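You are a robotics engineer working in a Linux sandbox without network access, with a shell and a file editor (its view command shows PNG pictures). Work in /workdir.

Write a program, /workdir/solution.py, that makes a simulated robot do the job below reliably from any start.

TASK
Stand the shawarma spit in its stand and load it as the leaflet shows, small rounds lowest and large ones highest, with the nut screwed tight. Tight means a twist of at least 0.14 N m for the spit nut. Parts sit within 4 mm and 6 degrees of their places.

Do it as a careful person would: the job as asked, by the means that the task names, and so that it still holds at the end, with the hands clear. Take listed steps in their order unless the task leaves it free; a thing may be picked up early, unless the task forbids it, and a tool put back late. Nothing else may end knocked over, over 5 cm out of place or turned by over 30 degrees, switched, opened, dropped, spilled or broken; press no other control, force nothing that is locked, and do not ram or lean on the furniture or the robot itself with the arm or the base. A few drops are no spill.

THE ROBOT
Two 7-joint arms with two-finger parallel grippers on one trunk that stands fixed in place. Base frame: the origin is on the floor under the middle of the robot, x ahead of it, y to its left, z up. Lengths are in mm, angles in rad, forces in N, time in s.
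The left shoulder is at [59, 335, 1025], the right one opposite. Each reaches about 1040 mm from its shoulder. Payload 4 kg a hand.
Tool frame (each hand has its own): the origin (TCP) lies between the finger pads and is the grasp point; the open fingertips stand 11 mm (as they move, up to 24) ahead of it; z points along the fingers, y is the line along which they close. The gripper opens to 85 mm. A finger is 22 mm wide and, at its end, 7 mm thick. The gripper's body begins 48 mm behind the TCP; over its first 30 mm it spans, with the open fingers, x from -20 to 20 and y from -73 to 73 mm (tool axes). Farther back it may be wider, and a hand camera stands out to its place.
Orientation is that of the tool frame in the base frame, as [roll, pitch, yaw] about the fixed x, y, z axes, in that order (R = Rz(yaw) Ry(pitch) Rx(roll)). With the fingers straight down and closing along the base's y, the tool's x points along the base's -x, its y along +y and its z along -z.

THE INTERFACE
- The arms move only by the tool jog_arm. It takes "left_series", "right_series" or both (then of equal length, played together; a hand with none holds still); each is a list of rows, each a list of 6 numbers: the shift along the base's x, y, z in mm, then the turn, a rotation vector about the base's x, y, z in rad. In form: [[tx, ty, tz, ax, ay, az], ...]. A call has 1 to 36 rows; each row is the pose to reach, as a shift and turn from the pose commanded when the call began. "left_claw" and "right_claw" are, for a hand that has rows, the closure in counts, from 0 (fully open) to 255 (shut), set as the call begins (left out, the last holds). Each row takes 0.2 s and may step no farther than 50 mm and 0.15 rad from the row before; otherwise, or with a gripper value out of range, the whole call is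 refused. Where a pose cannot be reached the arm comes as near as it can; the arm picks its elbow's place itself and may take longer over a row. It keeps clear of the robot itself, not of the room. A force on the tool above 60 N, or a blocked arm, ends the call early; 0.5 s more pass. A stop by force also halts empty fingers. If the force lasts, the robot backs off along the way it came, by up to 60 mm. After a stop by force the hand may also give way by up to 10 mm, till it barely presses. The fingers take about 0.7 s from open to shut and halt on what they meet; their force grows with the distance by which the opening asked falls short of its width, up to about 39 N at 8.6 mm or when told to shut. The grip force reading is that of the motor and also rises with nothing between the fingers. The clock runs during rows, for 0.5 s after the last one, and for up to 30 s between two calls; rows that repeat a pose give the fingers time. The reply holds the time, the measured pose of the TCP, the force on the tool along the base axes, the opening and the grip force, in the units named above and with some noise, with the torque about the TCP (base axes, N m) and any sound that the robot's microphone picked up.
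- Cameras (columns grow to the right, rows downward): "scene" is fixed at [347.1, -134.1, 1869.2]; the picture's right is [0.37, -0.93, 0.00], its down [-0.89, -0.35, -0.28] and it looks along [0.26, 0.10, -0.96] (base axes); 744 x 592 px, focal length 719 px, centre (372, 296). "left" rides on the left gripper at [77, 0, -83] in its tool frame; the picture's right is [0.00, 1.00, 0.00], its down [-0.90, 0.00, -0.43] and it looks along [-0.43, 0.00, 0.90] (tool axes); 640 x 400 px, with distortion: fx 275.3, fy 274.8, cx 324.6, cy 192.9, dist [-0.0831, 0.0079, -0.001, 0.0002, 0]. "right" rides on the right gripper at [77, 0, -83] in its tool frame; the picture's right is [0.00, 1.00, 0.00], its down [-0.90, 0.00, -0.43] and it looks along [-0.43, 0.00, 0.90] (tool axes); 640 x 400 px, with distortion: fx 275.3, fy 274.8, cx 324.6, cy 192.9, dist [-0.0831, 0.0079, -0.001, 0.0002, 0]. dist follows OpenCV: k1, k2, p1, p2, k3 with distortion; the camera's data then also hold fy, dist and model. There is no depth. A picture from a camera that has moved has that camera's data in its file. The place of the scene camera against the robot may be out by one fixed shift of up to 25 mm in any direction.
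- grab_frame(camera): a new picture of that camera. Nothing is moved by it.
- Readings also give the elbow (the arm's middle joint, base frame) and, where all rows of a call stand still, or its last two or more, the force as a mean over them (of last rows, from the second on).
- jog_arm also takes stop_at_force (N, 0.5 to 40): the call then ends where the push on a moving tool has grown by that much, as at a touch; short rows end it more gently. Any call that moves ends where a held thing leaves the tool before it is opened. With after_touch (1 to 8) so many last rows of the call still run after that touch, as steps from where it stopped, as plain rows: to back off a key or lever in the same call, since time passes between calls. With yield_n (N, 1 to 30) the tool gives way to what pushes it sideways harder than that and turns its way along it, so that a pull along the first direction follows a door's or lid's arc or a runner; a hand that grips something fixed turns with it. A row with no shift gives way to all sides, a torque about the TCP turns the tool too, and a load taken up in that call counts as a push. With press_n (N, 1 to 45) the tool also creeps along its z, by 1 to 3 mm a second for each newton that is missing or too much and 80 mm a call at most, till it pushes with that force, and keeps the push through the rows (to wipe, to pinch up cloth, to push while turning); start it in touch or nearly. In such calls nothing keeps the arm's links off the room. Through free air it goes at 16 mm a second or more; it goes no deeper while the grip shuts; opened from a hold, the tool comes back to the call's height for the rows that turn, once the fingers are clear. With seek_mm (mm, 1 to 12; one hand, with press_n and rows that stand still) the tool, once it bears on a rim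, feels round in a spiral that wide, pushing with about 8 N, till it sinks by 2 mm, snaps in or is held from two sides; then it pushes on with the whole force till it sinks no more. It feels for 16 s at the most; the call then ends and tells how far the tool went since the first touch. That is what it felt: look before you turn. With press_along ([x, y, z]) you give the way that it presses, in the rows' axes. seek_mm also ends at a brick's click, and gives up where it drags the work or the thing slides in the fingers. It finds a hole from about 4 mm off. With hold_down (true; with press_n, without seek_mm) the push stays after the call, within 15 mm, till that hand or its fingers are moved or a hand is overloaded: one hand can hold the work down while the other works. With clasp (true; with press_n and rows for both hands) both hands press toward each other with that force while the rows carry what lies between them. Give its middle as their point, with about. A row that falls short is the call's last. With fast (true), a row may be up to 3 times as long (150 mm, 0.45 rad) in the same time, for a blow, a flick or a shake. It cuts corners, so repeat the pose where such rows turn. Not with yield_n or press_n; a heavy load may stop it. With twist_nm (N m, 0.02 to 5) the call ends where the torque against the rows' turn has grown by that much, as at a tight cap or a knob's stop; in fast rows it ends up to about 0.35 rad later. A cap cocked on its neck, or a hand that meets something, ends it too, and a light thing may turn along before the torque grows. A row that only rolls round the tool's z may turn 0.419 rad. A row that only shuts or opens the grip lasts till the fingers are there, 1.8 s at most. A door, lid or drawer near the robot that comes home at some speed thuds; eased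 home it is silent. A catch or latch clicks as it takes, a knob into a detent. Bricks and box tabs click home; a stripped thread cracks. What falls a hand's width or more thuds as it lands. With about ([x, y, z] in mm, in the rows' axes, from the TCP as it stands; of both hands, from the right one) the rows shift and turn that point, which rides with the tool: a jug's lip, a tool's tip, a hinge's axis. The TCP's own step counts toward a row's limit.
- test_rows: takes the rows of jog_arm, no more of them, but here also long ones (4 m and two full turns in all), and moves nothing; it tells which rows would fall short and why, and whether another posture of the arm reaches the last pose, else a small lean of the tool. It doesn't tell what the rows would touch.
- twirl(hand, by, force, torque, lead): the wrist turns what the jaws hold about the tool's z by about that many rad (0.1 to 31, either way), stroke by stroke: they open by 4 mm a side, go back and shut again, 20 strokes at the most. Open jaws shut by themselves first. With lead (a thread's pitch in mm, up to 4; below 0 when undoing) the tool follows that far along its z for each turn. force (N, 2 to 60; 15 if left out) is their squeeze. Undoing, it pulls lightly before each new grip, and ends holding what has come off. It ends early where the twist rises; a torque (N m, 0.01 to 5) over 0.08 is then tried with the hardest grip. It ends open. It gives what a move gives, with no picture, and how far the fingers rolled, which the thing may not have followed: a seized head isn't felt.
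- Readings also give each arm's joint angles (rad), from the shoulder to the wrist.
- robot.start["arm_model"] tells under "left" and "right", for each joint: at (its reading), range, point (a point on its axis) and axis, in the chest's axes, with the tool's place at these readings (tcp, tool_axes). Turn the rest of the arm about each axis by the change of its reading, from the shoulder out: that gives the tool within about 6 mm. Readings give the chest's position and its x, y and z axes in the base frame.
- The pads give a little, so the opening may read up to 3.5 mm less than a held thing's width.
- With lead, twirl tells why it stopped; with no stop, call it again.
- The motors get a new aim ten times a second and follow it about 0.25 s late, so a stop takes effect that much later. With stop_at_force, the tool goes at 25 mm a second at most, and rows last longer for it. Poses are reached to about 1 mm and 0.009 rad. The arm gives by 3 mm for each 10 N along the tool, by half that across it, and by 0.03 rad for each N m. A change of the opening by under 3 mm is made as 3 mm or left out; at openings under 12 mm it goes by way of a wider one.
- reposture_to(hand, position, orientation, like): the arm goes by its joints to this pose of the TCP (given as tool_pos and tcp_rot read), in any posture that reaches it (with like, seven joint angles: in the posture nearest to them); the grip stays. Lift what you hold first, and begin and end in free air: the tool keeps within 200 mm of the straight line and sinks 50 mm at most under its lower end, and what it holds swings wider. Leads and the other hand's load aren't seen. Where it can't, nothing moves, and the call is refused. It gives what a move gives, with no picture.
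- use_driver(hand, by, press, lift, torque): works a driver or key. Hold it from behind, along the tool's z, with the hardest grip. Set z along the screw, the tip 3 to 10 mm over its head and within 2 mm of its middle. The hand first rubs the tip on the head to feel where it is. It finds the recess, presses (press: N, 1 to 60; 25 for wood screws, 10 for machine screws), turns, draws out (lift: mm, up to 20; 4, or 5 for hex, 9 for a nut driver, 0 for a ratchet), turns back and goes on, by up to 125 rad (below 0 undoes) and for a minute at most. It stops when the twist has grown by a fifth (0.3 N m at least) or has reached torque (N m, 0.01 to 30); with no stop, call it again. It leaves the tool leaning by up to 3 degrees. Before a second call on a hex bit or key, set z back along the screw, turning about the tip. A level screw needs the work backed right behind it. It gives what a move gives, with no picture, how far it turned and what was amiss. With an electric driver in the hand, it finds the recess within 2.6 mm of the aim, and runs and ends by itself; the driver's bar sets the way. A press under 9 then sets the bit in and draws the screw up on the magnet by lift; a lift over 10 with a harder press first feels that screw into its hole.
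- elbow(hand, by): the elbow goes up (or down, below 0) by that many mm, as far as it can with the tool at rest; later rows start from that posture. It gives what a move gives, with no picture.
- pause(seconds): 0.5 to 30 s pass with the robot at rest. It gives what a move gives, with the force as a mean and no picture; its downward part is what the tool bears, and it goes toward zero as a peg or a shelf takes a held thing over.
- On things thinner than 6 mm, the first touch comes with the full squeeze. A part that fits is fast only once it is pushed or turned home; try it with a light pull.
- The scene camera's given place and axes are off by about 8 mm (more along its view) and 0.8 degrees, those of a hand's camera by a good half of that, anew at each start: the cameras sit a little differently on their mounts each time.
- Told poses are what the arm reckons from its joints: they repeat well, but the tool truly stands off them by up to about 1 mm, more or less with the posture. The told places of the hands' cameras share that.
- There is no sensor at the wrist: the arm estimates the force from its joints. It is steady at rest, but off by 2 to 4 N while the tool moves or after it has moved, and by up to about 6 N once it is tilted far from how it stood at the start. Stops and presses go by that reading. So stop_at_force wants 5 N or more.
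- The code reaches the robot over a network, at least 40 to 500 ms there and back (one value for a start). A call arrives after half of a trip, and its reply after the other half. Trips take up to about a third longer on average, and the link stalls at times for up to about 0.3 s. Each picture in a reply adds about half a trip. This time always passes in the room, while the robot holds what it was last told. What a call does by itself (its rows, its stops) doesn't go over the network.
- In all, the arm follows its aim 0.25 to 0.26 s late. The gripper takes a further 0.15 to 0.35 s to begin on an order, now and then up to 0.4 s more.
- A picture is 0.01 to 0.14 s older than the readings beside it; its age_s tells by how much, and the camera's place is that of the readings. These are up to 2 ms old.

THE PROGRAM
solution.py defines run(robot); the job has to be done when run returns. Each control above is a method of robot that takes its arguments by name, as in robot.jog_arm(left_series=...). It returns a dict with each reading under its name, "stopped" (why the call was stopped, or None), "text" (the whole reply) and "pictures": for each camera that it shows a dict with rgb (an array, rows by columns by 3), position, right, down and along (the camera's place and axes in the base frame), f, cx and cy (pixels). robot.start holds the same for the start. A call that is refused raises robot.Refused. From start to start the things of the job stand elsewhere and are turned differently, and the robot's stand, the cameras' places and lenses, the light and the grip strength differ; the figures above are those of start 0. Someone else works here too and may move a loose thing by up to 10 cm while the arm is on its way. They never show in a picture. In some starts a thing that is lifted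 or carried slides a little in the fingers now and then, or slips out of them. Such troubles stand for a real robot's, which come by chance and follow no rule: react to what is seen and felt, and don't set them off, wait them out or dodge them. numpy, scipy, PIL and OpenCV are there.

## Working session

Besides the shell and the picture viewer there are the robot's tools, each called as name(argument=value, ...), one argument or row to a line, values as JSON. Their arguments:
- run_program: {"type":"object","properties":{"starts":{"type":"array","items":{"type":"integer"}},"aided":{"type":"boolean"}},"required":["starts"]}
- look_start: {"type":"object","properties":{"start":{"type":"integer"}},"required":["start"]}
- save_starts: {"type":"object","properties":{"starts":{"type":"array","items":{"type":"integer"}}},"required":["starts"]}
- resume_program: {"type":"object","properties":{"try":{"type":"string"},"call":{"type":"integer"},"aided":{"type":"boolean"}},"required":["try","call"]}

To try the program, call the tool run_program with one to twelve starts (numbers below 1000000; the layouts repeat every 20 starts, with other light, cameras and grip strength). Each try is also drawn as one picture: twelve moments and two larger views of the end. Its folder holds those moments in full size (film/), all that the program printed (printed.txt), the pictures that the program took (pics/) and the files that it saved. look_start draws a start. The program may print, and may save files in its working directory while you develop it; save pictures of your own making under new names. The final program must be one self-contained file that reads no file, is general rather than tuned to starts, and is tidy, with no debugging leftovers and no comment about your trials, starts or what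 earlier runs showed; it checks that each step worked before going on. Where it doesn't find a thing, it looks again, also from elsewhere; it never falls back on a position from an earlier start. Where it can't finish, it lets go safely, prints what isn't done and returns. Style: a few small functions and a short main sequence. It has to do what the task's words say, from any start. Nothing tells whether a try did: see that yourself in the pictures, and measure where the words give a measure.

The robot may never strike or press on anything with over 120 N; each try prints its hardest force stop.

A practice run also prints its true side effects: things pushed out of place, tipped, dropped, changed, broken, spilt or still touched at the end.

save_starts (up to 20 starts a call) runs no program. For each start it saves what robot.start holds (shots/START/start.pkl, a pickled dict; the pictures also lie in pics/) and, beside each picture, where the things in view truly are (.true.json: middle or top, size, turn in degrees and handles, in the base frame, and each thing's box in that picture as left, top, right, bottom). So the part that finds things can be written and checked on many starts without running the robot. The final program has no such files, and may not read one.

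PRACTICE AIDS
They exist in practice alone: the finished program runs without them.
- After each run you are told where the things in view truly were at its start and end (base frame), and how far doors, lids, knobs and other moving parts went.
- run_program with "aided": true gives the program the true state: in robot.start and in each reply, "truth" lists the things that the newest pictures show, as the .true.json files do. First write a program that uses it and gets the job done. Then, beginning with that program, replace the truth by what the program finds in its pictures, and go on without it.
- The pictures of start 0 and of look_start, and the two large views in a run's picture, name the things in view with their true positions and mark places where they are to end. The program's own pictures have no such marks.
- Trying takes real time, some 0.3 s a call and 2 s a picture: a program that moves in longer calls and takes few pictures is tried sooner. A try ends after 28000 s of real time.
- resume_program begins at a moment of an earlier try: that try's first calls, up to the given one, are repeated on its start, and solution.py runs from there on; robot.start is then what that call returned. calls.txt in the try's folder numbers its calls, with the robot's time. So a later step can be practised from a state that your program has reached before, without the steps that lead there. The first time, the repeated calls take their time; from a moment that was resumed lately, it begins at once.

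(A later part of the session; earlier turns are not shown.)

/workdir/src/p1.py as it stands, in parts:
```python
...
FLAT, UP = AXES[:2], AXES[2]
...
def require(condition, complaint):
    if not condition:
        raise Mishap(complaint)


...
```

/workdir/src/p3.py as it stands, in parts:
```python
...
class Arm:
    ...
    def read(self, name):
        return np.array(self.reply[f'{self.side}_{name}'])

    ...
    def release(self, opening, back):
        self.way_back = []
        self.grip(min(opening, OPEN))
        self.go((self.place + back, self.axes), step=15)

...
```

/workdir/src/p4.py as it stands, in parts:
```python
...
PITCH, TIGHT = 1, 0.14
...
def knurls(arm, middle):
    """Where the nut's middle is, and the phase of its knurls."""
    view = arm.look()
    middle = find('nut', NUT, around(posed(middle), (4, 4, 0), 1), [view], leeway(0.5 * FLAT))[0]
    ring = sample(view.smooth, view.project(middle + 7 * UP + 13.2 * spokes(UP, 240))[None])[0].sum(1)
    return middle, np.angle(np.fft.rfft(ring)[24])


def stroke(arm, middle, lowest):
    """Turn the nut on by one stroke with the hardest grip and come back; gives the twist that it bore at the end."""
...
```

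```bash
cd /workdir && cat src/p2.py src/p3.py
```

```text
# ---------------------------------------------------------------- finding the things

WORKTOP = np.array([[380.0, -540.0], [860.0, 540.0]])  # the corners of what the hands look over


def worktop(height, step):
    return grid((*WORKTOP[0], height), (*WORKTOP[1], height), step)


def around(pose, reach, step, axes=AXES):
    """Poses like this one within a box; reach is counted along the rows of axes."""
    return posed(pose[0] + grid(-np.array(reach), reach, step) @ axes, pose[1])


def clear_of(poses, other, distance):
    return poses[np.linalg.norm(poses[:, 0, :2] - other[0, :2], axis=1) > distance]


def find(name, shape, guesses, views, spread, least=0.3):
    pose, score = search(shape, guesses, views, spread)
    require(score > least, f'the {name} is not to be seen')
    return pose


def find_square(name, shape, middle, views):
    guesses = np.concatenate([around(posed(middle, heading(yaw)), (4, 4, 2), 2) for yaw in range(-45, 45, 4)])
    return find(name, shape, guesses, views, leeway(AXES, 0.02 * FLAT))


def find_stand(views, marks):
    """The pose of the top of the stand's socket."""
    low = np.percentile(marks[((marks[:, :2] > WORKTOP[0]) & (marks[:, :2] < WORKTOP[1])).all(1), 2], 8)
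    rim = find('tray', RIM, posed(worktop(low + 20, 6)), views, leeway(np.diag([3, 3, 5])))
    return find_square('stand', SOCKET, rim[0] + 15 * UP, views)


def find_spit(bench):
    return find('spit', SHAFT, posed(worktop(bench.table + 37, 4)), bench.views, leeway(2 * FLAT, 0.01 * FLAT))


def rack_places(bench):
    """Poses on the floors of the racks, with their axes along the racks."""
    floor = worktop(bench.table + 6, 4)
    rows = floor.reshape(-1, len(np.unique(floor[:, 1])), 3)
    teal = np.mean([view.likeness(TEAL, rows) * view.holds(view.project(rows)) for view in bench.views], 0) > 0.1
    count, labels = cv2.connectedComponents(cv2.dilate(teal.astype(np.uint8), np.ones((7, 7))))
    for spots in (rows[teal & (labels == label)] for label in range(1, count)):
        if len(spots) > 200:
            a, b, c, _ = np.c_[cv2.boxPoints(cv2.minAreaRect(spots[:, :2].astype(np.float32))), np.full(4, bench.table + 6)]
            short, long = sorted((a - b, c - b), key=np.linalg.norm)
            along, across = np.meshgrid(np.linspace(0, 1, 130), np.linspace(0.25, 0.75, 11))
            yield posed(b + along.reshape(-1, 1) * long + across.reshape(-1, 1) * short, unit(long))


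def find_racked(bench, parts):
    """Those of the parts that stand in the racks, as (part, pose). The best match claims its slot first."""
    matches, found = [], []
    for part in dict.fromkeys(parts):
        poses, scores = ranked(part, bench.racks + [part.radius * UP, 0 * UP], bench.views, 300)
        matches += [(part is PLATE, -score, part, pose) for pose, score in zip(poses, scores) if score > 0.17]
    wanted = list(parts)
    for _, _, part, pose in sorted(matches, key=lambda match: match[:2]):
        if part in wanted and all(abs((pose[0] - other[0]) @ other[1]) > 25 for _, other in found):
            wanted.remove(part)
            found.append((part, fit(part, pose, bench.views, leeway(2 * FLAT))))
    return found


def find_parts(bench, parts):
    """Where the parts are, as (part, pose); those that do not show are left out."""
    found = find_racked(bench, [part for part in parts if part in ROUNDS])
    for part in (part for part in parts if part in TOPS):
        guesses = clear_of(posed(worktop(bench.table + part.height / 2, 4)), bench.holder, 35)
        pose, score = search(part, guesses, bench.views, leeway(2 * FLAT))
        if score > 0.3:
            found.append((part, pose))
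    return found


def find_again(bench, arm, part, pose):
    """The pose of a part from close by; it may have been moved on the table, or roll and lean in its slot."""
    if part in TOPS:
        return find(part.name, part, clear_of(around(pose, (110, 110, 0), 2.5), bench.holder, 35), [arm.look()], leeway(1.5 * FLAT))
    roll, lean = np.cross(pose[1], UP)[None], 0.02 * posed(part.radius * pose[1], -UP)[None]
    guesses = strayed(pose, grid((-14, -6, 0), (14, 6, 0), 0.7)[:, :2] * [0.2 if part is PLATE else 1, 1], np.r_[leeway(roll), lean])
    return find(part.name, part, guesses, bench.look(), np.r_[leeway(roll), lean], 0.2)


def find_held(arm, part, held, views):
    """The pose of a part in the tool frame; it may have slid or pivoted between the pads."""
    require(arm.holding, f'the {part.name} slipped out of the fingers')
    frame = arm.axes.T
    if part in ROUNDS:
        guesses, spread = around(arm.absolute(held), (42, 0, 30), 1.5, frame), leeway(frame[::2])
    else:
        guesses, spread = around(arm.absolute(held), (15, 0, 15), 1, frame), leeway(frame[::2], 0.03 * frame[::2])
    return arm.relative(find(part.name, part, guesses, views, spread, 0.2))


def find_held_spit(arm, watcher, held):
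    """The pose of the spit in the tool frame; it may have slid down between the pads."""
    pose, frame = arm.absolute(held), np.array([np.cross(UP, arm.axes[:, 1]), arm.axes[:, 1], UP])
    pose[0] -= 20 * UP
    return arm.relative(find('flange', FLANGE, around(pose, (4, 0, 26), 1, frame), [watcher.look()], leeway(frame[::2]), 0.2))


def on_stack(bench, part, views):
    """Whether the part shows on top of the stack; the nut stays above it till it is screwed down."""
    seat = posed(np.r_[bench.spit[0, :2], bench.top + part.height / 2])
    pose, score = search(part, around(seat, (3, 3, 18), 1.5), views, leeway(AXES))
    return score > 0.2 and (part is NUT or abs(pose[0, 2] - seat[0, 2]) < 7)


# ---------------------------------------------------------------- the arms

# Places of the hand as (x, y outward, z), with its heading inward, its tilt from straight down and its roll.
HOME = (580, 270, 1080), 15, 65
SURVEY = [((560, 270, 1110), 10, 30), ((500, 220, 1110), 20, 40, 55), ((500, 340, 1110), 0, 40, -55),
          ((660, 360, 1090), 10, 20, -55), ((680, 210, 1090), 20, 25, 55), ((640, 420, 1090), 55, 40),
          ((560, 180, 1110), -25, 35)]
WRIST_DOWN, WRIST_UP = (0.1, 0.1, 0.1, 1.7, -0.1, 0.8, 0.1), (0.1, 0.1, 0.1, 2.3, 0.6, -0.45, -0.4)  # joint angles
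OPEN = 85


class Arm:
    """One arm with its gripper and its camera. A stance is a place of the tool with the tool's axes."""

    def __init__(self, robot, side):
        self.robot, self.side, self.sign = robot, side, 1 if side == 'left' else -1
        self.reply, self.mount, self.grey = robot.start, MOUNT, np.zeros(2)
        self.opening, self.way_back = OPEN, []

    def read(self, name):
        return np.array(self.reply[f'{self.side}_{name}'])

    @property
    def place(self):
        return self.read('tool_pos')

    @property
    def axes(self):
        return Rotation.from_euler('xyz', self.read('tcp_rot')).as_matrix()

    @property
    def holding(self):
        return self.read('gripper_width') > self.opening + 1.3

    def own(self, x, y, z):
        return np.array([x, self.sign * y, z], float)

    def inward(self, angle):
        return heading(-self.sign * angle)

    def leaning(self, inward, tilt, roll=0):
        ahead, sine, cosine = self.inward(inward), np.sin(np.radians(tilt)), np.cos(np.radians(tilt))
        x, z = cosine * ahead + sine * UP, sine * ahead - cosine * UP
        return np.column_stack([x, np.cross(z, x), z]) @ turn(-self.sign * np.radians(roll) * UP)

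    def stance(self, place, *angles):
        return self.own(*place), self.leaning(*angles)

    def move(self, *way, step=40, **options):
        """Go through the stances; tells whether the tool came to the last one unhindered."""
        path = [(self.place, self.axes)]
        for place, axes in way:
            start, start_axes = path[-1]
            swing = Rotation.from_matrix(axes @ start_axes.T).as_rotvec()
            count = int(max(np.linalg.norm(place - start) / step, np.linalg.norm(swing) / 0.12)) + 1
            path += [(start + k / count * (place - start), turn(k / count * swing) @ start_axes) for k in range(1, count + 1)]
        for first in range(1, len(path), 36):
            part = path[first:first + 36]
            rows = [np.r_[place - self.place, Rotation.from_matrix(axes @ self.axes.T).as_rotvec()].tolist() for place, axes in part]
            self.reply = self.robot.jog_arm(**{f'{self.side}_series': rows, f'{self.side}_claw': round(255 - 3 * self.opening)}, **options)
            if self.reply['stopped'] or np.linalg.norm(self.place - part[-1][0]) > 6:
                return False
        return True

    def go(self, *way, **options):
        require(self.move(*way, **options), f'the {self.side} hand did not get where it was to go')

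    def shift(self, vector, **options):
        return self.move((self.place + vector, self.axes), **options)

    def settle(self, place, axes):
        """Go to a stance as exactly as the arm can."""
        for _ in range(3):
            self.go((place, axes), step=20)
            if np.linalg.norm((self.place - place)[:2]) < 0.7:
                return

    def grip(self, opening):
        self.opening = float(opening)
        self.shift(0 * UP)

    def carry(self, name, *way, **options):
        """Go on with a thing in the hand, and keep the way back."""
        for stance in way:
            self.way_back.insert(0, (self.place, self.axes))
            arrived = self.move(stance, **options)
            require(self.holding, f'the {name} slipped out of the fingers')
            require(arrived, f'the way of the {name} is blocked')

    def release(self, opening, back):
        self.way_back = []
        self.grip(min(opening, OPEN))
        self.go((self.place + back, self.axes), step=15)

    def put_back(self):
        """Take what the hand still holds back to where it came from, and let go."""
        if self.holding and self.way_back:
            self.move(*self.way_back[:-1], step=20)
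            self.move(self.way_back[-1], step=4, stop_at_force=10)
        if self.holding or self.way_back:
            self.release(self.read('gripper_width') + 12, -45 * self.axes[:, 2])

    def reposture(self, stance, joints):
        """Unwind the arm on its way to a stance; where it finds no way, it tries a little higher."""
        for lift in (0, 15, 30, 45):
            if np.abs(self.read('joint angles') - joints).max() > 0.7:
                with contextlib.suppress(self.robot.Refused):
                    self.reply = self.robot.reposture_to(hand=self.side, position=(stance[0] + lift * UP).tolist(), like=list(joints),
                                                         orientation=Rotation.from_matrix(stance[1]).as_euler('xyz').tolist())

    def home(self):
        """Rise and go home with the empty hand."""
        home = self.stance(*HOME)
        if np.linalg.norm(self.place - home[0]) > 10:
            self.move((np.r_[self.place[:2], max(self.place[2], 1060)], self.axes), home)
        self.reposture(home, WRIST_UP)

    def look(self):
        return View(self.robot.grab_frame(camera=self.side)['pictures'][self.side], self.place, self.mount, self.grey)

    def survey(self):
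        """Pictures of this side of the table from many directions."""
        self.opening = OPEN
        self.reposture(self.stance(*SURVEY[0]), WRIST_DOWN)
        views = []
        for stance in SURVEY:
            self.go(self.stance(*stance))
            views.append(self.look())
        self.go(self.stance(*SURVEY[0]))
        self.reposture(self.stance(*HOME), WRIST_UP)
        return views

    def relative(self, pose):
        """A pose in the tool frame."""
        return posed(pose[0] - self.place, pose[1]) @ self.axes

    def absolute(self, held):
        return held @ self.axes.T + [self.place, 0 * UP]


class Bench:
    """The two arms and what they know of the table."""

    def __init__(self, robot):
        self.left, self.right = self.arms = Arm(robot, 'left'), Arm(robot, 'right')
        self.views, self.found = [], []
        self.table = self.socket = self.holder = self.racks = self.spit = self.top = None

    def hands_for(self, place):
        """The arm that works on this side, and the one that watches."""
        return self.arms if place[1] > 0 else self.arms[::-1]

    def look(self):
        return [arm.look() for arm in self.arms]

    def survey(self):
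        left, right = (arm.survey() for arm in self.arms)
        self.views = [view for pair in zip(left, right) for view in pair]
        return left, right

    def get_bearings(self):
        """Calibrate both cameras on what they see, and find the stand, the spit's holder and the racks."""
        for arm in self.arms:
            arm.go((arm.own(420, 330, 1150), arm.axes))
        sets = self.survey()
        mounts, marks = calibrate(*sets)
        for arm, views, mount in zip(self.arms, sets, mounts):
            spots = worktop(np.median(marks[:, 2]), 20)[:, None]
            arm.mount = mount
            arm.grey = arm.grey + np.median(np.concatenate([view.tints(spots)[0][view.holds(view.project(spots))] for view in views]), 0)
            for view in views:
                view.grey = arm.grey
        self.socket = find_stand(self.views, marks)
        self.table = self.socket[0, 2] - 34
        self.holder = find_square('holder', HOLDER, find_spit(self)[0] - 33 * UP, self.views)
        self.racks = np.concatenate(list(rack_places(self)))

    def clear_hands(self):
        for arm in self.arms:
            with contextlib.suppress(Mishap):
                arm.put_back()
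        for arm in self.arms:
            arm.home()

    def watch(self, arm):
        """Let an arm look down on the spit."""
        axes = arm.leaning(45, 70)
        place = self.spit[0] + (TIP + 227) * UP - 160 * arm.inward(45) - axes @ CAMERA
        if np.linalg.norm(arm.place - place) > 10:
            arm.opening = OPEN
            arm.home()
            arm.go((place, axes))
```

```bash
cd /workdir && cat src/p4.py src/dbg.py; cat dev/mk.sh
```

```text
# ---------------------------------------------------------------- the spit

TWISTS = (0, 3, 6, 9, 6, 3, 0, -3, -6, -9, -6, -3, 0, 4, 8, 12, 15, 10, 5, 0, -4, -8, -12, -15)


def take_spit(bench, arm, spit):
    """Grip the spit low on its shaft after a close look; gives its pose in the tool frame."""
    axes = arm.leaning(25, 55)
    before = spit[0] + 73 * UP - 70 * axes[:, 2]
    arm.opening = OPEN
    arm.go((np.r_[before[:2], arm.place[2]], axes), (before, axes))
    views = bench.look()
    spit = find('spit', SHAFT, around(spit, (30, 30, 0), 2), views, leeway(FLAT, 0.005 * FLAT))
    bench.socket = fit(SOCKET, bench.socket, views, leeway(FLAT, 0.01 * FLAT))
    arm.go((spit[0] + 73 * spit[1] - 8 * axes[:, 2], axes), step=10, stop_at_force=10)
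    arm.grip(0)
    return arm.relative(spit)


def insert_spit(arm, held, seat):
    """Lower the square foot into the socket; where it stays on the rim, turn it to and fro."""
    axes = arm.axes
    arm.settle(seat + 36 * UP - axes @ held[0], axes)
    arm.shift(-45 * UP, step=4, stop_at_force=8)
    for angle in TWISTS:
        if arm.absolute(held)[0, 2] < seat[2] + 15:
            break
        turned = turn(np.radians(angle) * UP) @ axes
        stance = np.r_[(seat - turned @ held[0])[:2], arm.place[2]], turned
        arm.move(stance, stance, stance, press_n=8, press_along=[0, 0, -1])
    arm.shift(-20 * UP, step=4, stop_at_force=10)
    require(arm.absolute(held)[0, 2] < seat[2] + 15, 'the spit does not go into the stand')


def stand_spit(bench):
    spit = find_spit(bench)
    if np.linalg.norm(spit[0] - bench.socket[0]) > 15:
        arm, watcher = bench.hands_for(spit[0])
        aside = watcher.stance((560, 200, 1000), 35, 70)
        watcher.go(aside, (bench.socket[0] + watcher.own(-80, 100, 126), watcher.leaning(50, 70)))
        held = take_spit(bench, arm, spit)
        arm.carry('spit', (arm.place + 55 * UP, arm.axes), step=10)
        held, seat = find_held_spit(arm, watcher, held), bench.socket[0] + 3 * UP
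        twist = np.arctan2(np.cross(bench.holder[1], bench.socket[1])[2], bench.holder[1] @ bench.socket[1])
        axes = turn(((twist + np.pi / 4) % (np.pi / 2) - np.pi / 4) * UP) @ arm.axes
        over = seat + 50 * UP - axes @ held[0]
        arm.carry('spit', (np.r_[arm.place[:2], over[2]], arm.axes), (over, axes), step=10, stop_at_force=10)
        insert_spit(arm, find_held_spit(arm, watcher, held), seat)
        arm.release(40, -60 * arm.axes[:, 2])
        find('spit in the stand', SHAFT, around(posed(seat), (1, 1, 0), 1), bench.look(), leeway(0.5 * FLAT, 0.005 * FLAT))
        watcher.go(aside)
    bench.spit, bench.top = posed(bench.socket[0] + 3 * UP), bench.socket[0, 2] + 6
    for each in bench.arms:
        each.home()


# ---------------------------------------------------------------- loading

HOVER = 12


def grasp(arm, part, pose, table):
    """The stance that takes a part, the way from which it is looked at first, and the opening for it."""
    if part in ROUNDS:
        across = -np.sign(pose[1, 1]) * pose[1]
        ahead = unit(np.cross(UP, across))
        z = unit(ahead - 0.45 * np.cross(across, ahead))
        spare = (LARGE.radius - part.radius) / 4  # keeps the knuckles off larger neighbours
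        return pose[0] - (part.radius + spare - 0.5) * z, np.column_stack([np.cross(across, z), across, z]), -50 * z, part.radius / 2
    axes = arm.leaning(30, 42)
    place = np.r_[pose[0, :2], table + (14 if part is TOMATO else 11)] - axes @ [-4, 0, 15]
    return place, axes, 60 * UP, 2 * part.radius + 16


def take(bench, arm, part, pose):
    """Grip a part after a close look at it; gives its pose in the tool frame."""
    for _ in range(3):
        place, axes, back, arm.opening = grasp(arm, part, pose, bench.table)
        arm.go((place + back + 90 * UP, axes), (place + back, axes))
        expected, pose = pose, find_again(bench, arm, part, pose)
        if part in ROUNDS or np.linalg.norm(pose[0] - expected[0]) < 10:
            break
        arm.shift(90 * UP)
    place, axes, back, _ = grasp(arm, part, pose, bench.table)
    arm.go((place + back, axes), (place, axes), step=8, stop_at_force=8)
    arm.grip(part.squeeze)
    middle, axis = arm.relative(pose)
    return posed(middle * [1, 0, 1], AXES[1] if part in ROUNDS else axis)


def bring(bench, arm, part, held):
    """Lift a part and bring it beside the tip of the spit, its hole upright."""
    level = bench.spit[0] + (TIP + HOVER + part.height / 2) * UP
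    arm.carry(part.name, (arm.place + 50 * UP, arm.axes), step=12)
    if part in ROUNDS:
        axes, ahead = arm.leaning(28, 90, 90 * arm.sign), (part.radius + 15) * arm.inward(28)
        way = [(arm.place + (level - arm.absolute(held)[0]) * UP, arm.axes), (level + arm.own(-10, 160, 6) - axes @ held[0], axes)]
    else:
        axes, ahead = arm.leaning(55, 42), (part.radius + 35) * arm.inward(55)
        way = [(arm.place + 70 * UP, axes), (level + arm.own(-70, 130, 20) - axes @ held[0], axes)]
    arm.carry(part.name, *way, (level - ahead - axes @ held[0], axes), step=35)


def thread(bench, arm, part, held):
    """Set the hole of a held part over the tip of the spit and lower it on; gives its pose in the tool frame."""
    beside, axes, tip = arm.place, arm.axes, bench.spit[0] + TIP * UP
    depth = 17 if part is NUT else min(34, tip[2] - bench.top + 1)
    for misses in range(16):
        held = find_held(arm, part, held, bench.look())
        axis = axes @ held[1] * np.sign(axes[2] @ held[1])
        if axis[2] < 0.98:
            axes = turn(np.cross(axis, UP)) @ axes
        aim = tip + part.hole / 4 * np.sqrt(misses) * heading(137.5 * misses)
        over = aim + (HOVER + part.height / 2) * UP - axes @ held[0]
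        arm.go((np.r_[arm.place[:2], over[2]], axes))
        arm.settle(over, axes)
        arm.shift(-(HOVER + depth) * UP, step=4, stop_at_force=7)
        if not arm.holding or over[2] - HOVER - arm.place[2] > (6 if part is NUT else depth - 4):
            return held
        if part is NUT and not arm.shift(8 * UP, step=1.5, stop_at_force=9):  # once on the thread it withstands a pull
            return held
        arm.go((over, axes), (np.r_[beside[:2], over[2]], axes), step=15)
    raise Mishap(f'the {part.name} does not go onto the spit')


def lay(bench, arm, part, held):
    """Lower a threaded part as far as the fingers fit, let it go and draw the hand back."""
    if part in ROUNDS:
        height = max(bench.table + 105, bench.top + part.height / 2 + 24)
        opening, back = max(2 * (height - bench.top - 16), part.height + 10), -45 * arm.axes[:, 2]
    else:
        height = bench.top + part.height / 2 + (8 if part is NUT else 1)
        opening, back = 2 * part.radius + 16, 40 * UP - 50 * arm.inward(55)
    arm.shift((height - arm.absolute(held)[0, 2]) * UP, step=5, stop_at_force=15 if part in ROUNDS else 7)
    arm.release(opening, back)


def load(bench, part):
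    """Put one part on the spit."""
    entry = next((entry for entry in bench.found if entry[0] is part), None)
    require(entry, f'the {part.name} is not to be seen')
    bench.found = [other for other in bench.found if other is not entry]
    arm, watcher = bench.hands_for(entry[1][0])
    arm.home()
    bench.watch(watcher)
    held = take(bench, arm, part, entry[1])
    bring(bench, arm, part, held)
    lay(bench, arm, part, thread(bench, arm, part, held))
    require(on_stack(bench, part, bench.look()), f'the {part.name} is not on the stack')
    arm.shift(arm.own(-10, 100, 0))


# ---------------------------------------------------------------- the nut

STROKE = np.linspace(-28, 84.5, 18)  # inward headings of the left hand; seven and a half of the nut's 24 knurls
NUT_IN_HAND = np.array([-7.5, 0, 18.8])
PITCH, TIGHT = 1, 0.14


def about_nut(arm, middle, angle):
    axes = arm.leaning(angle, 42)
    return middle - axes @ NUT_IN_HAND, axes


def knurls(arm, middle):
    """Where the nut's middle is, and the phase of its knurls."""
    view = arm.look()
    middle = find('nut', NUT, around(posed(middle), (4, 4, 0), 1), [view], leeway(0.5 * FLAT))[0]
    ring = sample(view.smooth, view.project(middle + 7 * UP + 13.2 * spokes(UP, 240))[None])[0].sum(1)
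    return middle, np.angle(np.fft.rfft(ring)[24])


def stroke(arm, middle, lowest):
    """Turn the nut on by one stroke with the hardest grip and come back; gives the twist that it bore at the end."""
    arm.grip(0)
    require(arm.holding, 'the fingers missed the nut')
    heights = np.maximum(middle[2] - PITCH * (STROKE - STROKE[0]) / 360, lowest)
    arm.go(*[about_nut(arm, np.r_[middle[:2], height], angle) for height, angle in zip(heights, STROKE)][1:])
    twist = arm.read('moment')[2]
    arm.grip(38)
    twist -= arm.read('moment')[2]
    middle[2] = heights[-1]
    arm.go(*[about_nut(arm, middle, angle) for angle in STROKE[-2::-1]])
    return twist


def tighten(bench):
    """Screw the nut down till it stays behind in the turning fingers."""
    arm, middle, lowest = bench.left, bench.spit[0] + TIP * UP, bench.spit[0, 2] + SHOULDER + NUT.height / 2
    for each in bench.arms:
        each.home()
    arm.reposture(arm.stance(*SURVEY[0]), WRIST_DOWN)
    arm.opening = 45
    arm.go(about_nut(arm, middle + 50 * UP, 28))
    middle, _ = knurls(arm, middle)
    arm.go(about_nut(arm, middle, 28), step=10, stop_at_force=10)
    arm.go(*[about_nut(arm, middle, angle) for angle in STROKE[8::-1]])
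    _, phase = knurls(arm, middle)
    twists = []
    for _ in range(36):
        twist, before = stroke(arm, middle, lowest), phase
        _, phase = knurls(arm, middle)
        twists = twists + [twist] if np.cos(phase - before) > 0.3 else []
        if len(twists) > 5:
            break
    arm.release(45, 50 * UP)
    require(len(twists) > 2, 'the nut does not come tight')


# ---------------------------------------------------------------- the job

def persist(bench, parts, step, *arguments, done=lambda: False):
    """Carry out a step; after a mishap clear the hands, look over the table anew and try again."""
    for _ in range(5):
        try:
            return step(bench, *arguments)
        except Mishap as mishap:
            print(mishap)
        bench.clear_hands()
        bench.survey()
        if done():
            return
        bench.found = find_parts(bench, parts)
    raise Mishap('giving up')


def run(robot):
    bench, parts = Bench(robot), ROUNDS + TOPS
    try:
        bench.get_bearings()
        bench.found = find_parts(bench, parts)
        persist(bench, parts, stand_spit)
        while parts:
            persist(bench, parts, load, parts[0], done=lambda: on_stack(bench, parts[0], bench.views))
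            bench.top += parts.pop(0).height
        persist(bench, parts, tighten)
    except (Mishap, robot.Refused) as mishap:
        print(mishap, '- not done:', ', '.join([part.name for part in parts] + ['tightening the nut']))
    bench.clear_hands()


# ---- development logging
import pickle, time, traceback, inspect
np.set_printoptions(precision=2, suppress=True, linewidth=220)
_S = dict(f=None, n=0, views=[], truth={}, clock=0, bench=None)
def log(*a):
    if _S['f'] is None: _S['f'] = open('log.txt', 'w')
    __builtins__['print'](*a, file=_S['f'], flush=True) if isinstance(__builtins__, dict) else __builtins__.print(*a, file=_S['f'], flush=True)
_print = print
def print(*a):
    _print(*a); log('PRINT', *a)
def _where(skip=('go', 'move', 'shift', 'settle', 'grip', 'find', 'search', '_search', '_fit', 'call', '_look', 'look', 'carry', 'release', '<listcomp>', '<genexpr>')):
    f = inspect.currentframe().f_back.f_back
    while f and f.f_code.co_name in skip: f = f.f_back
    return f'{f.f_code.co_name}:{f.f_lineno}'
class _Spy:
    def __init__(s, r): s.r = r; s.start = r.start; s.Refused = r.Refused
    def __getattr__(s, name):
        def call(**k):
            _S['n'] += 1
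            try: r = getattr(s.r, name)(**k)
            except s.Refused as e: log('REFUSED', name, e); raise
            _S['clock'] = r.get('clock', _S['clock'])
            if r.get('truth'): _S['truth'] = r['truth']
            if name != 'grab_frame':
                sd = k.get('hand') or ('left' if 'left_series' in k else 'right')
                ex = [l[:110] for l in r['text'].split('\n') if 'heard' in l or 'out of reach' in l]
                log(f"{_S['n']:4d} {r['clock']:6.1f} {name[:3]} {_where():22s} {sd[0]}", np.array(r[sd + '_tool_pos']), 'F', np.array(r[sd + '_wrist_force']).round(0), 'w', r[sd + '_gripper_width'], r[sd + '_grasp_force'],
                    'q', np.array(r[sd + '_joint angles']).round(1), ('STOP ' + r['stopped'][:100]) if r['stopped'] else '', *ex)
            return r
        return call
_look0, _search0, _run0 = Arm.look, search, run
def _look(self):
    v = _look0(self); v.n = _S['n']
    _S['views'].append(dict(n=_S['n'], side=self.side, tool=self.place, axes=self.axes, opening=self.opening, where=_where(), truth=_S['truth']))
    pickle.dump(dict(views=_S['views'], cal={a.side: (a.mount, a.grey) for a in _S['bench'].arms}), open('views.pkl', 'wb'))
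    return v
Arm.look = _look
def _search(shape, guesses, views, spread, *a, **k):
    t = time.time(); pose, score = _search0(shape, guesses, views, spread, *a, **k)
    name = getattr(shape, 'name', type(shape).__name__); note = ''
    key = 'shawarma' if name in ('Spike', 'Rod') or 'flange' in name else name.split()[-1] if name.split()[0] in ('top', 'spit') else name.split()[0]
    T = sorted([x for x in _S['truth'] if key in x['name']], key=lambda x: np.linalg.norm(np.array(x['centre']) - pose[0]))
    if T: note = f"true {T[0]['centre']} tilt {T[0]['tilt']} err {(pose[0] - T[0]['centre'] + (100 * pose[1] if key == 'shawarma' else 0)).round(1)}"
    if name == 'Spike': note += f' tip {pose[0] + TIP * pose[1]}'
    log(f'     see {_where():18s} {name}', pose[0].round(1), pose[1], f'score {score:.2f}', [getattr(v, 'n', 0) for v in views[:2]], f'{time.time() - t:.1f}s', note)
    return pose, score
search = _search
_init0 = Bench.__init__
def _init(self, robot): _init0(self, robot); _S['bench'] = self
Bench.__init__ = _init
_parts0 = find_parts
def find_parts(*a, **k):
    found = _parts0(*a, **k)
    for e in found: log('     found', e[0].name, e[1][0].round(1), e[1][1])
    return found
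_stroke0, _knurls0 = stroke, knurls
def _T(key):
    t = [x for x in _S['truth'] if key in x['name']]
    return (t[0]['centre'], t[0]['yaw'], t[0].get('foot_top_z')) if t else None
def stroke(*a):
    t = _stroke0(*a); log('     twist', round(t, 2), _T('nut'), _T('shaw')); return t
def knurls(*a):
    r = _knurls0(*a); log('     phase', round(np.degrees(r[1]))); return r
def run(robot):
    try: _run0(_Spy(robot))
    except BaseException: log(traceback.format_exc()); raise
#!/bin/bash
cd /workdir
if [ "$1" = final ]; then cat src/p[1-9].py > solution.py; else cat src/p[1-9].py src/dbg.py $2 > solution.py; fi
python3 -m py_compile solution.py && python3 -m pyflakes solution.py 2>/dev/null; wc -l solution.py
```

```bash
cd /workdir && python3 - <<'E'
s=open('src/p4.py').read()
old=s[s.index("    twists = []\n    for _ in range(36):"):s.index("# ---------------------------------------------------------------- the job")]
new='''    twists, tight = [], False
    for _ in range(45):
        twist, before = stroke(arm, middle, lowest), phase
        _, phase = knurls(arm, middle)
        twists = twists[-5:] + [twist] if np.cos(phase - before) > 0.3 else []
        tight = len(twists) > 5 and np.mean(twists) > TIGHT
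        if tight:
            break
    arm.release(45, 50 * UP)
    require(tight, 'the nut does not come tight')


'''
s=s.replace(old,new)
open('src/p4.py','w').write(s)
E
dev/mk.sh; cat dev/slides.py; ls runs | tail -5
```

```text
955 solution.py
import sys,pickle,glob,re,numpy as np
np.set_printoptions(precision=1,suppress=True)
for d in sorted(sum([glob.glob('/workdir/runs/'+p) for p in sys.argv[1:]],[])):
    try: V=pickle.load(open(d+'/views.pkl','rb'))['views']
    except: continue
    M={v['n']:v for v in V}; out=[]; last=None
    for l in open(d+'/log.txt'):
        if l.startswith('PRINT'): out.append('!'+l[6:].strip())
        m=re.match(r'\s+see find_held:\d+\s+(.*?) \[.*score \S+ \[(\d+)(?:, (\d+))?\].*true (\[.*?\]) tilt (\d+)',l)
        if not m: continue
        c=np.array(eval(m[4])); vs=[M[int(k)] for k in m.groups()[1:3] if k]
        v=min(vs,key=lambda v:np.linalg.norm(v['tool']-c)); rel=(c-v['tool'])@v['axes']
        R={'foot':41,'small':42.5,'fat':47.5,'medium':52.5,'large':62.5}.get(m[1].split()[0])
        dev=rel-([0,0,R-.5] if R else [-5,0,17])
        if np.linalg.norm(dev)>4 and (last is None or np.linalg.norm(dev-last)>2): out.append(f'{m[1]} n{m[2]} dev {dev} tilt {m[5]}')
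        last=dev
    print(d.split('/')[-1],'; '.join(out))
019_start1
019_start2
019_start3
020_start2
020_start9
```

run_program(
  starts=[0,1,4,5,6,7,8,10],
  aided=true,
)

```text
start 0: the program ran to its end; ended at 1154 s after 534 calls; force stops 0; side effects: none; picture: runs/021_start0/film.png
truly, at the start (base frame, mm): shawarma spit middle [625.0, 170.0, 877.0], turned -90.0 degrees; foot plate middle [760.0, -194.0, 787.0], turned 90.0 degrees; small chicken round middle [760.0, 286.0, 789.0], turned 90.0 degrees; small chicken round middle [760.0, -286.0, 789.0], turned 90.0 degrees; fat round middle [760.0, 194.0, 794.0], turned 90.0 degrees; medium chicken round middle [760.0, 240.0, 799.0], turned 180.0 degrees; medium chicken round middle [760.0, -148.0, 799.0], turned 180.0 degrees; medium chicken round middle [760.0, -378.0, 799.0], turned 180.0 degrees; fat round middle [760.0, -332.0, 794.0], turned 90.0 degrees; large chicken round middle [760.0, 332.0, 809.0], turned 90.0 degrees; large chicken round middle [760.0, 148.0, 809.0], turned 90.0 degrees; large chicken round middle [760.0, -240.0, 809.0], turned 90.0 degrees; onion half middle [574.0, -99.0, 750.0], turned -108.0 degrees; cored tomato middle [618.0, -237.0, 757.0], turned -105.0 degrees; top collar middle [501.0, -261.0, 746.0], turned -92.0 degrees; spit nut middle [649.0, 280.0, 747.0], turned -127.0 degrees
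truly, at the end (base frame, mm): shawarma spit middle [690.0, 0.0, 877.0], turned -93.0 degrees; small chicken round middle [689.0, 0.0, 793.0], turned -108.0 degrees; small chicken round middle [689.0, 0.0, 807.0], turned -42.0 degrees; medium chicken round middle [689.0, 1.0, 835.0], turned -97.0 degrees; medium chicken round middle [689.0, 0.0, 849.0], turned -41.0 degrees; medium chicken round middle [689.0, 0.0, 863.0], turned -40.0 degrees; fat round middle [689.0, 0.0, 821.0], turned -41.0 degrees; large chicken round middle [689.0, 1.0, 919.0], turned -96.0 degrees; large chicken round middle [689.0, 0.0, 905.0], turned -101.0 degrees; large chicken round middle [689.0, -1.0, 891.0], turned -40.0 degrees; onion half middle [691.0, 1.0, 936.0], turned -94.0 degrees; cored tomato middle [691.0, 0.0, 963.0], turned -83.0 degrees; top collar middle [690.0, 0.0, 986.0], turned -70.0 degrees; spit nut middle [690.0, 0.0, 1001.0], turned -154.0 degrees

start 1: the program ran to its end; ended at 1088 s after 588 calls; force stops 0; side effects: none; picture: runs/021_start1/film.png
truly, at the start (base frame, mm): shawarma spit middle [625.0, 170.0, 877.0], turned -90.0 degrees; foot plate middle [760.0, -194.0, 787.0], turned 90.0 degrees; small chicken round middle [760.0, 286.0, 789.0], turned 90.0 degrees; small chicken round middle [760.0, -286.0, 789.0], turned 90.0 degrees; fat round middle [760.0, 194.0, 794.0], turned 90.0 degrees; medium chicken round middle [760.0, 240.0, 799.0], turned 180.0 degrees; medium chicken round middle [760.0, -148.0, 799.0], turned 180.0 degrees; medium chicken round middle [760.0, -378.0, 799.0], turned 180.0 degrees; fat round middle [760.0, -332.0, 794.0], turned 90.0 degrees; large chicken round middle [760.0, 332.0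, 809.0], turned 90.0 degrees; large chicken round middle [760.0, 148.0, 809.0], turned 90.0 degrees; large chicken round middle [760.0, -240.0, 809.0], turned 90.0 degrees; onion half middle [647.0, -208.0, 750.0], turned -85.0 degrees; cored tomato middle [535.0, -126.0, 757.0], turned -118.0 degrees; top collar middle [565.0, -214.0, 746.0], turned -125.0 degrees; spit nut middle [548.0, 192.0, 747.0], turned -108.0 degrees
truly, at the end (base frame, mm): shawarma spit middle [690.0, 0.0, 877.0], turned -93.0 degrees; foot plate middle [690.0, 0.0, 783.0], turned -44.0 degrees; small chicken round middle [689.0, 0.0, 793.0], turned -101.0 degrees; small chicken round middle [689.0, -1.0, 807.0], turned -40.0 degrees; medium chicken round middle [689.0, 0.0, 835.0], turned -97.0 degrees; medium chicken round middle [689.0, -1.0, 849.0], turned -39.0 degrees; medium chicken round middle [689.0, -1.0, 863.0], turned -40.0 degrees; fat round middle [689.0, -1.0, 821.0], turned -41.0 degrees; large chicken round middle [689.0, 1.0, 905.0], turned -96.0 degrees; large chicken round middle [689.0, 1.0, 919.0], turned -98.0 degrees; large chicken round middle [689.0, 0.0, 891.0], turned -44.0 degrees; onion half middle [689.0, 1.0, 936.0], turned -63.0 degrees; cored tomato middle [690.0, 1.0, 963.0], turned -98.0 degrees; top collar middle [690.0, 0.0, 986.0], turned -100.0 degrees; spit nut middle [690.0, 0.0, 1001.0], turned -137.0 degrees
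the tomato slipped out of the fingers

start 4: the program ran to its end; ended at 1185 s after 604 calls; force stops 0; side effects: none; picture: runs/021_start4/film.png
truly, at the start (base frame, mm): shawarma spit middle [625.0, 170.0, 877.0], turned -90.0 degrees; foot plate middle [760.0, -194.0, 787.0], turned 90.0 degrees; small chicken round middle [760.0, 286.0, 789.0], turned 90.0 degrees; small chicken round middle [760.0, -286.0, 789.0], turned 90.0 degrees; fat round middle [760.0, 194.0, 794.0], turned 90.0 degrees; medium chicken round middle [760.0, 240.0, 799.0], turned -180.0 degrees; medium chicken round middle [760.0, -148.0, 799.0], turned -180.0 degrees; medium chicken round middle [760.0, -378.0, 799.0], turned -180.0 degrees; fat round middle [760.0, -332.0, 794.0], turned 90.0 degrees; large chicken round middle [760.0, 332.0, 809.0], turned 90.0 degrees; large chicken round middle [760.0, 148.0, 809.0], turned 90.0 degrees; large chicken round middle [760.0, -240.0, 809.0], turned 90.0 degrees; onion half middle [543.0, -149.0, 750.0], turned -74.0 degrees; cored tomato middle [647.0, -270.0, 757.0], turned -98.0 degrees; top collar middle [640.0, -368.0, 746.0], turned -53.0 degrees; spit nut middle [637.0, 279.0, 747.0], turned -97.0 degrees
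truly, at the end (base frame, mm): shawarma spit middle [690.0, 0.0, 877.0], turned -93.0 degrees; foot plate middle [690.0, 0.0, 783.0], turned -45.0 degrees; small chicken round middle [689.0, 1.0, 793.0], turned -91.0 degrees; small chicken round middle [688.0, 0.0, 807.0], turned -38.0 degrees; medium chicken round middle [689.0, 0.0, 835.0], turned -97.0 degrees; medium chicken round middle [689.0, 0.0, 849.0], turned -40.0 degrees; medium chicken round middle [689.0, -1.0, 863.0], turned -41.0 degrees; fat round middle [690.0, -1.0, 821.0], turned -42.0 degrees; large chicken round middle [689.0, 0.0, 919.0], turned -95.0 degrees; large chicken round middle [689.0, 1.0, 905.0], turned -96.0 degrees; large chicken round middle [689.0, -1.0, 891.0], turned -43.0 degrees; onion half middle [690.0, 0.0, 936.0], turned -52.0 degrees; cored tomato middle [690.0, 1.0, 963.0], turned -76.0 degrees; top collar middle [690.0, 0.0, 986.0], turned -32.0 degrees; spit nut middle [690.0, 0.0, 1001.0], turned -124.0 degrees

start 5: the program ran to its end; ended at 1019 s after 552 calls; force stops 0; side effects: none; picture: runs/021_start5/film.png
truly, at the start (base frame, mm): shawarma spit middle [625.0, 170.0, 877.0], turned -90.0 degrees; foot plate middle [760.0, -194.0, 787.0], turned 90.0 degrees; small chicken round middle [760.0, 286.0, 789.0], turned 90.0 degrees; small chicken round middle [760.0, -286.0, 789.0], turned 90.0 degrees; fat round middle [760.0, 194.0, 794.0], turned 90.0 degrees; medium chicken round middle [760.0, 240.0, 799.0], turned 180.0 degrees; medium chicken round middle [760.0, -148.0, 799.0], turned 180.0 degrees; medium chicken round middle [760.0, -378.0, 799.0], turned 180.0 degrees; fat round middle [760.0, -332.0, 794.0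], turned 90.0 degrees; large chicken round middle [760.0, 332.0, 809.0], turned 90.0 degrees; large chicken round middle [760.0, 148.0, 809.0], turned 90.0 degrees; large chicken round middle [760.0, -240.0, 809.0], turned 90.0 degrees; onion half middle [519.0, -51.0, 750.0], turned -115.0 degrees; cored tomato middle [545.0, -206.0, 757.0], turned -112.0 degrees; top collar middle [647.0, -275.0, 746.0], turned -120.0 degrees; spit nut middle [503.0, 227.0, 747.0], turned -78.0 degrees
truly, at the end (base frame, mm): shawarma spit middle [690.0, 0.0, 877.0], turned -93.0 degrees; small chicken round middle [689.0, 0.0, 793.0], turned -88.0 degrees; small chicken round middle [689.0, 0.0, 807.0], turned -32.0 degrees; medium chicken round middle [689.0, 0.0, 835.0], turned -96.0 degrees; medium chicken round middle [689.0, 0.0, 849.0], turned -38.0 degrees; medium chicken round middle [689.0, -1.0, 863.0], turned -39.0 degrees; fat round middle [691.0, 0.0, 821.0], turned -40.0 degrees; large chicken round middle [689.0, 1.0, 905.0], turned -97.0 degrees; large chicken round middle [689.0, 1.0, 919.0], turned -96.0 degrees; large chicken round middle [689.0, -1.0, 891.0], turned -40.0 degrees; onion half middle [690.0, -1.0, 936.0], turned -93.0 degrees; cored tomato middle [690.0, 1.0, 963.0], turned -90.0 degrees; top collar middle [690.0, 0.0, 986.0], turned -99.0 degrees; spit nut middle [690.0, 0.0, 1001.0], turned -123.0 degrees

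start 6: the program ran to its end; ended at 1096 s after 535 calls; force stops 0; side effects: none; picture: runs/021_start6/film.png
truly, at the start (base frame, mm): shawarma spit middle [625.0, 170.0, 877.0], turned -90.0 degrees; foot plate middle [760.0, -194.0, 787.0], turned 90.0 degrees; small chicken round middle [760.0, 286.0, 789.0], turned 90.0 degrees; small chicken round middle [760.0, -286.0, 789.0], turned 90.0 degrees; fat round middle [760.0, 194.0, 794.0], turned 90.0 degrees; medium chicken round middle [760.0, 240.0, 799.0], turned 180.0 degrees; medium chicken round middle [760.0, -148.0, 799.0], turned 180.0 degrees; medium chicken round middle [760.0, -378.0, 799.0], turned 180.0 degrees; fat round middle [760.0, -332.0, 794.0], turned 90.0 degrees; large chicken round middle [760.0, 332.0, 809.0], turned 90.0 degrees; large chicken round middle [760.0, 148.0, 809.0], turned 90.0 degrees; large chicken round middle [760.0, -240.0, 809.0], turned 90.0 degrees; onion half middle [581.0, -131.0, 750.0], turned -111.0 degrees; cored tomato middle [549.0, -242.0, 757.0], turned -56.0 degrees; top collar middle [607.0, -339.0, 746.0], turned -114.0 degrees; spit nut middle [495.0, 222.0, 747.0], turned -81.0 degrees
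truly, at the end (base frame, mm): shawarma spit middle [690.0, 0.0, 877.0], turned -93.0 degrees; small chicken round middle [689.0, 0.0, 793.0], turned -97.0 degrees; small chicken round middle [689.0, -1.0, 807.0], turned -33.0 degrees; medium chicken round middle [689.0, 0.0, 835.0], turned -95.0 degrees; medium chicken round middle [689.0, -1.0, 849.0], turned -45.0 degrees; medium chicken round middle [689.0, -1.0, 863.0], turned -44.0 degrees; fat round middle [689.0, 0.0, 821.0], turned -44.0 degrees; large chicken round middle [689.0, 0.0, 905.0], turned -95.0 degrees; large chicken round middle [689.0, 0.0, 919.0], turned -95.0 degrees; large chicken round middle [689.0, -1.0, 891.0], turned -43.0 degrees; onion half middle [690.0, 1.0, 936.0], turned -89.0 degrees; cored tomato middle [689.0, 1.0, 963.0], turned -34.0 degrees; top collar middle [690.0, 0.0, 986.0], turned -94.0 degrees; spit nut middle [690.0, 0.0, 1001.0], turned -123.0 degrees

start 7: the program ran to its end; ended at 1155 s after 564 calls; force stops 0; side effects: none; picture: runs/021_start7/film.png
truly, at the start (base frame, mm): shawarma spit middle [625.0, 170.0, 877.0], turned -90.0 degrees; foot plate middle [760.0, -194.0, 787.0], turned 90.0 degrees; small chicken round middle [760.0, 286.0, 789.0], turned 90.0 degrees; small chicken round middle [760.0, -286.0, 789.0], turned 90.0 degrees; fat round middle [760.0, 194.0, 794.0], turned 90.0 degrees; medium chicken round middle [760.0, 240.0, 799.0], turned 180.0 degrees; medium chicken round middle [760.0, -148.0, 799.0], turned 180.0 degrees; medium chicken round middle [760.0, -378.0, 799.0], turned 180.0 degrees; fat round middle [760.0, -332.0, 794.0], turned 90.0 degrees; large chicken round middle [760.0,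 332.0, 809.0], turned 90.0 degrees; large chicken round middle [760.0, 148.0, 809.0], turned 90.0 degrees; large chicken round middle [760.0, -240.0, 809.0], turned 90.0 degrees; onion half middle [583.0, -81.0, 750.0], turned -126.0 degrees; cored tomato middle [583.0, -256.0, 757.0], turned -104.0 degrees; top collar middle [513.0, -321.0, 746.0], turned -88.0 degrees; spit nut middle [536.0, 180.0, 747.0], turned -73.0 degrees
truly, at the end (base frame, mm): shawarma spit middle [690.0, 0.0, 877.0], turned -93.0 degrees; small chicken round middle [689.0, 0.0, 807.0], turned -98.0 degrees; small chicken round middle [689.0, -1.0, 793.0], turned -41.0 degrees; medium chicken round middle [689.0, 1.0, 835.0], turned -94.0 degrees; medium chicken round middle [689.0, -1.0, 863.0], turned -40.0 degrees; medium chicken round middle [689.0, -1.0, 849.0], turned -40.0 degrees; fat round middle [691.0, 0.0, 821.0], turned -38.0 degrees; large chicken round middle [689.0, 1.0, 919.0], turned -97.0 degrees; large chicken round middle [689.0, 0.0, 905.0], turned -100.0 degrees; large chicken round middle [688.0, 0.0, 891.0], turned -43.0 degrees; onion half middle [690.0, 0.0, 936.0], turned -104.0 degrees; cored tomato middle [690.0, 1.0, 963.0], turned -82.0 degrees; top collar middle [690.0, 0.0, 986.0], turned -67.0 degrees; spit nut middle [690.0, 0.0, 1001.0], turned -100.0 degrees

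start 8: the program ran to its end; ended at 1287 s after 697 calls; force stops 0; side effects: none; picture: runs/021_start8/film.png
truly, at the start (base frame, mm): shawarma spit middle [625.0, 170.0, 877.0], turned -90.0 degrees; foot plate middle [760.0, -194.0, 787.0], turned 90.0 degrees; small chicken round middle [760.0, 286.0, 789.0], turned 90.0 degrees; small chicken round middle [760.0, -286.0, 789.0], turned 90.0 degrees; fat round middle [760.0, 194.0, 794.0], turned 90.0 degrees; medium chicken round middle [760.0, 240.0, 799.0], turned 180.0 degrees; medium chicken round middle [760.0, -148.0, 799.0], turned 180.0 degrees; medium chicken round middle [760.0, -378.0, 799.0], turned 180.0 degrees; fat round middle [760.0, -332.0, 794.0], turned 90.0 degrees; large chicken round middle [760.0, 332.0, 809.0], turned 90.0 degrees; large chicken round middle [760.0, 148.0, 809.0], turned 90.0 degrees; large chicken round middle [760.0, -240.0, 809.0], turned 90.0 degrees; onion half middle [631.0, -171.0, 750.0], turned -71.0 degrees; cored tomato middle [532.0, -168.0, 757.0], turned -81.0 degrees; top collar middle [558.0, -323.0, 746.0], turned -127.0 degrees; spit nut middle [511.0, 256.0, 747.0], turned -62.0 degrees
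truly, at the end (base frame, mm): shawarma spit middle [690.0, 0.0, 877.0], turned -93.0 degrees; small chicken round middle [689.0, 0.0, 793.0], turned -104.0 degrees; small chicken round middle [689.0, 0.0, 807.0], turned -38.0 degrees; medium chicken round middle [689.0, 0.0, 835.0], turned -96.0 degrees; medium chicken round middle [688.0, 0.0, 849.0], turned -38.0 degrees; medium chicken round middle [689.0, -1.0, 863.0], turned -39.0 degrees; fat round middle [689.0, -1.0, 821.0], turned -43.0 degrees; large chicken round middle [689.0, 1.0, 919.0], turned -97.0 degrees; large chicken round middle [689.0, 1.0, 905.0], turned -97.0 degrees; large chicken round middle [688.0, 0.0, 891.0], turned -42.0 degrees; onion half middle [690.0, 0.0, 936.0], turned -49.0 degrees; cored tomato middle [690.0, 1.0, 963.0], turned -59.0 degrees; top collar middle [690.0, 0.0, 986.0], turned -105.0 degrees; spit nut middle [690.0, 0.0, 1001.0], turned -90.0 degrees
the onion half slipped out of the fingers

start 10: the program ran to its end; ended at 1232 s after 542 calls; force stops 0; side effects: none; picture: runs/021_start10/film.png
truly, at the start (base frame, mm): shawarma spit middle [625.0, 170.0, 877.0], turned -90.0 degrees; foot plate middle [760.0, -194.0, 787.0], turned 90.0 degrees; small chicken round middle [760.0, 286.0, 789.0], turned 90.0 degrees; small chicken round middle [760.0, -286.0, 789.0], turned 90.0 degrees; fat round middle [760.0, 194.0, 794.0], turned 90.0 degrees; medium chicken round middle [760.0, 240.0, 799.0], turned -180.0 degrees; medium chicken round middle [760.0, -148.0, 799.0], turned -180.0 degrees; medium chicken round middle [760.0, -378.0, 799.0], turned -180.0 degrees; fat round middle [760.0, -332.0, 794.0], turned 90.0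 degrees; large chicken round middle [760.0, 332.0, 809.0], turned 90.0 degrees; large chicken round middle [760.0, 148.0, 809.0], turned 90.0 degrees; large chicken round middle [760.0, -240.0, 809.0], turned 90.0 degrees; onion half middle [579.0, -142.0, 750.0], turned -126.0 degrees; cored tomato middle [628.0, -270.0, 757.0], turned -96.0 degrees; top collar middle [643.0, -354.0, 746.0], turned -121.0 degrees; spit nut middle [538.0, 272.0, 747.0], turned -115.0 degrees
truly, at the end (base frame, mm): shawarma spit middle [690.0, 0.0, 877.0], turned -93.0 degrees; small chicken round middle [689.0, 1.0, 807.0], turned -98.0 degrees; small chicken round middle [689.0, -1.0, 793.0], turned -52.0 degrees; medium chicken round middle [689.0, 0.0, 835.0], turned -95.0 degrees; medium chicken round middle [689.0, 0.0, 849.0], turned -41.0 degrees; medium chicken round middle [689.0, 0.0, 863.0], turned -41.0 degrees; fat round middle [691.0, 1.0, 821.0], turned -41.0 degrees; large chicken round middle [689.0, 1.0, 919.0], turned -93.0 degrees; large chicken round middle [689.0, 1.0, 905.0], turned -94.0 degrees; large chicken round middle [689.0, 0.0, 891.0], turned -41.0 degrees; onion half middle [689.0, 0.0, 936.0], turned -104.0 degrees; cored tomato middle [689.0, 1.0, 963.0], turned -74.0 degrees; top collar middle [690.0, 0.0, 986.0], turned -98.0 degrees; spit nut middle [690.0, 0.0, 1001.0], turned -144.0 degrees
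```

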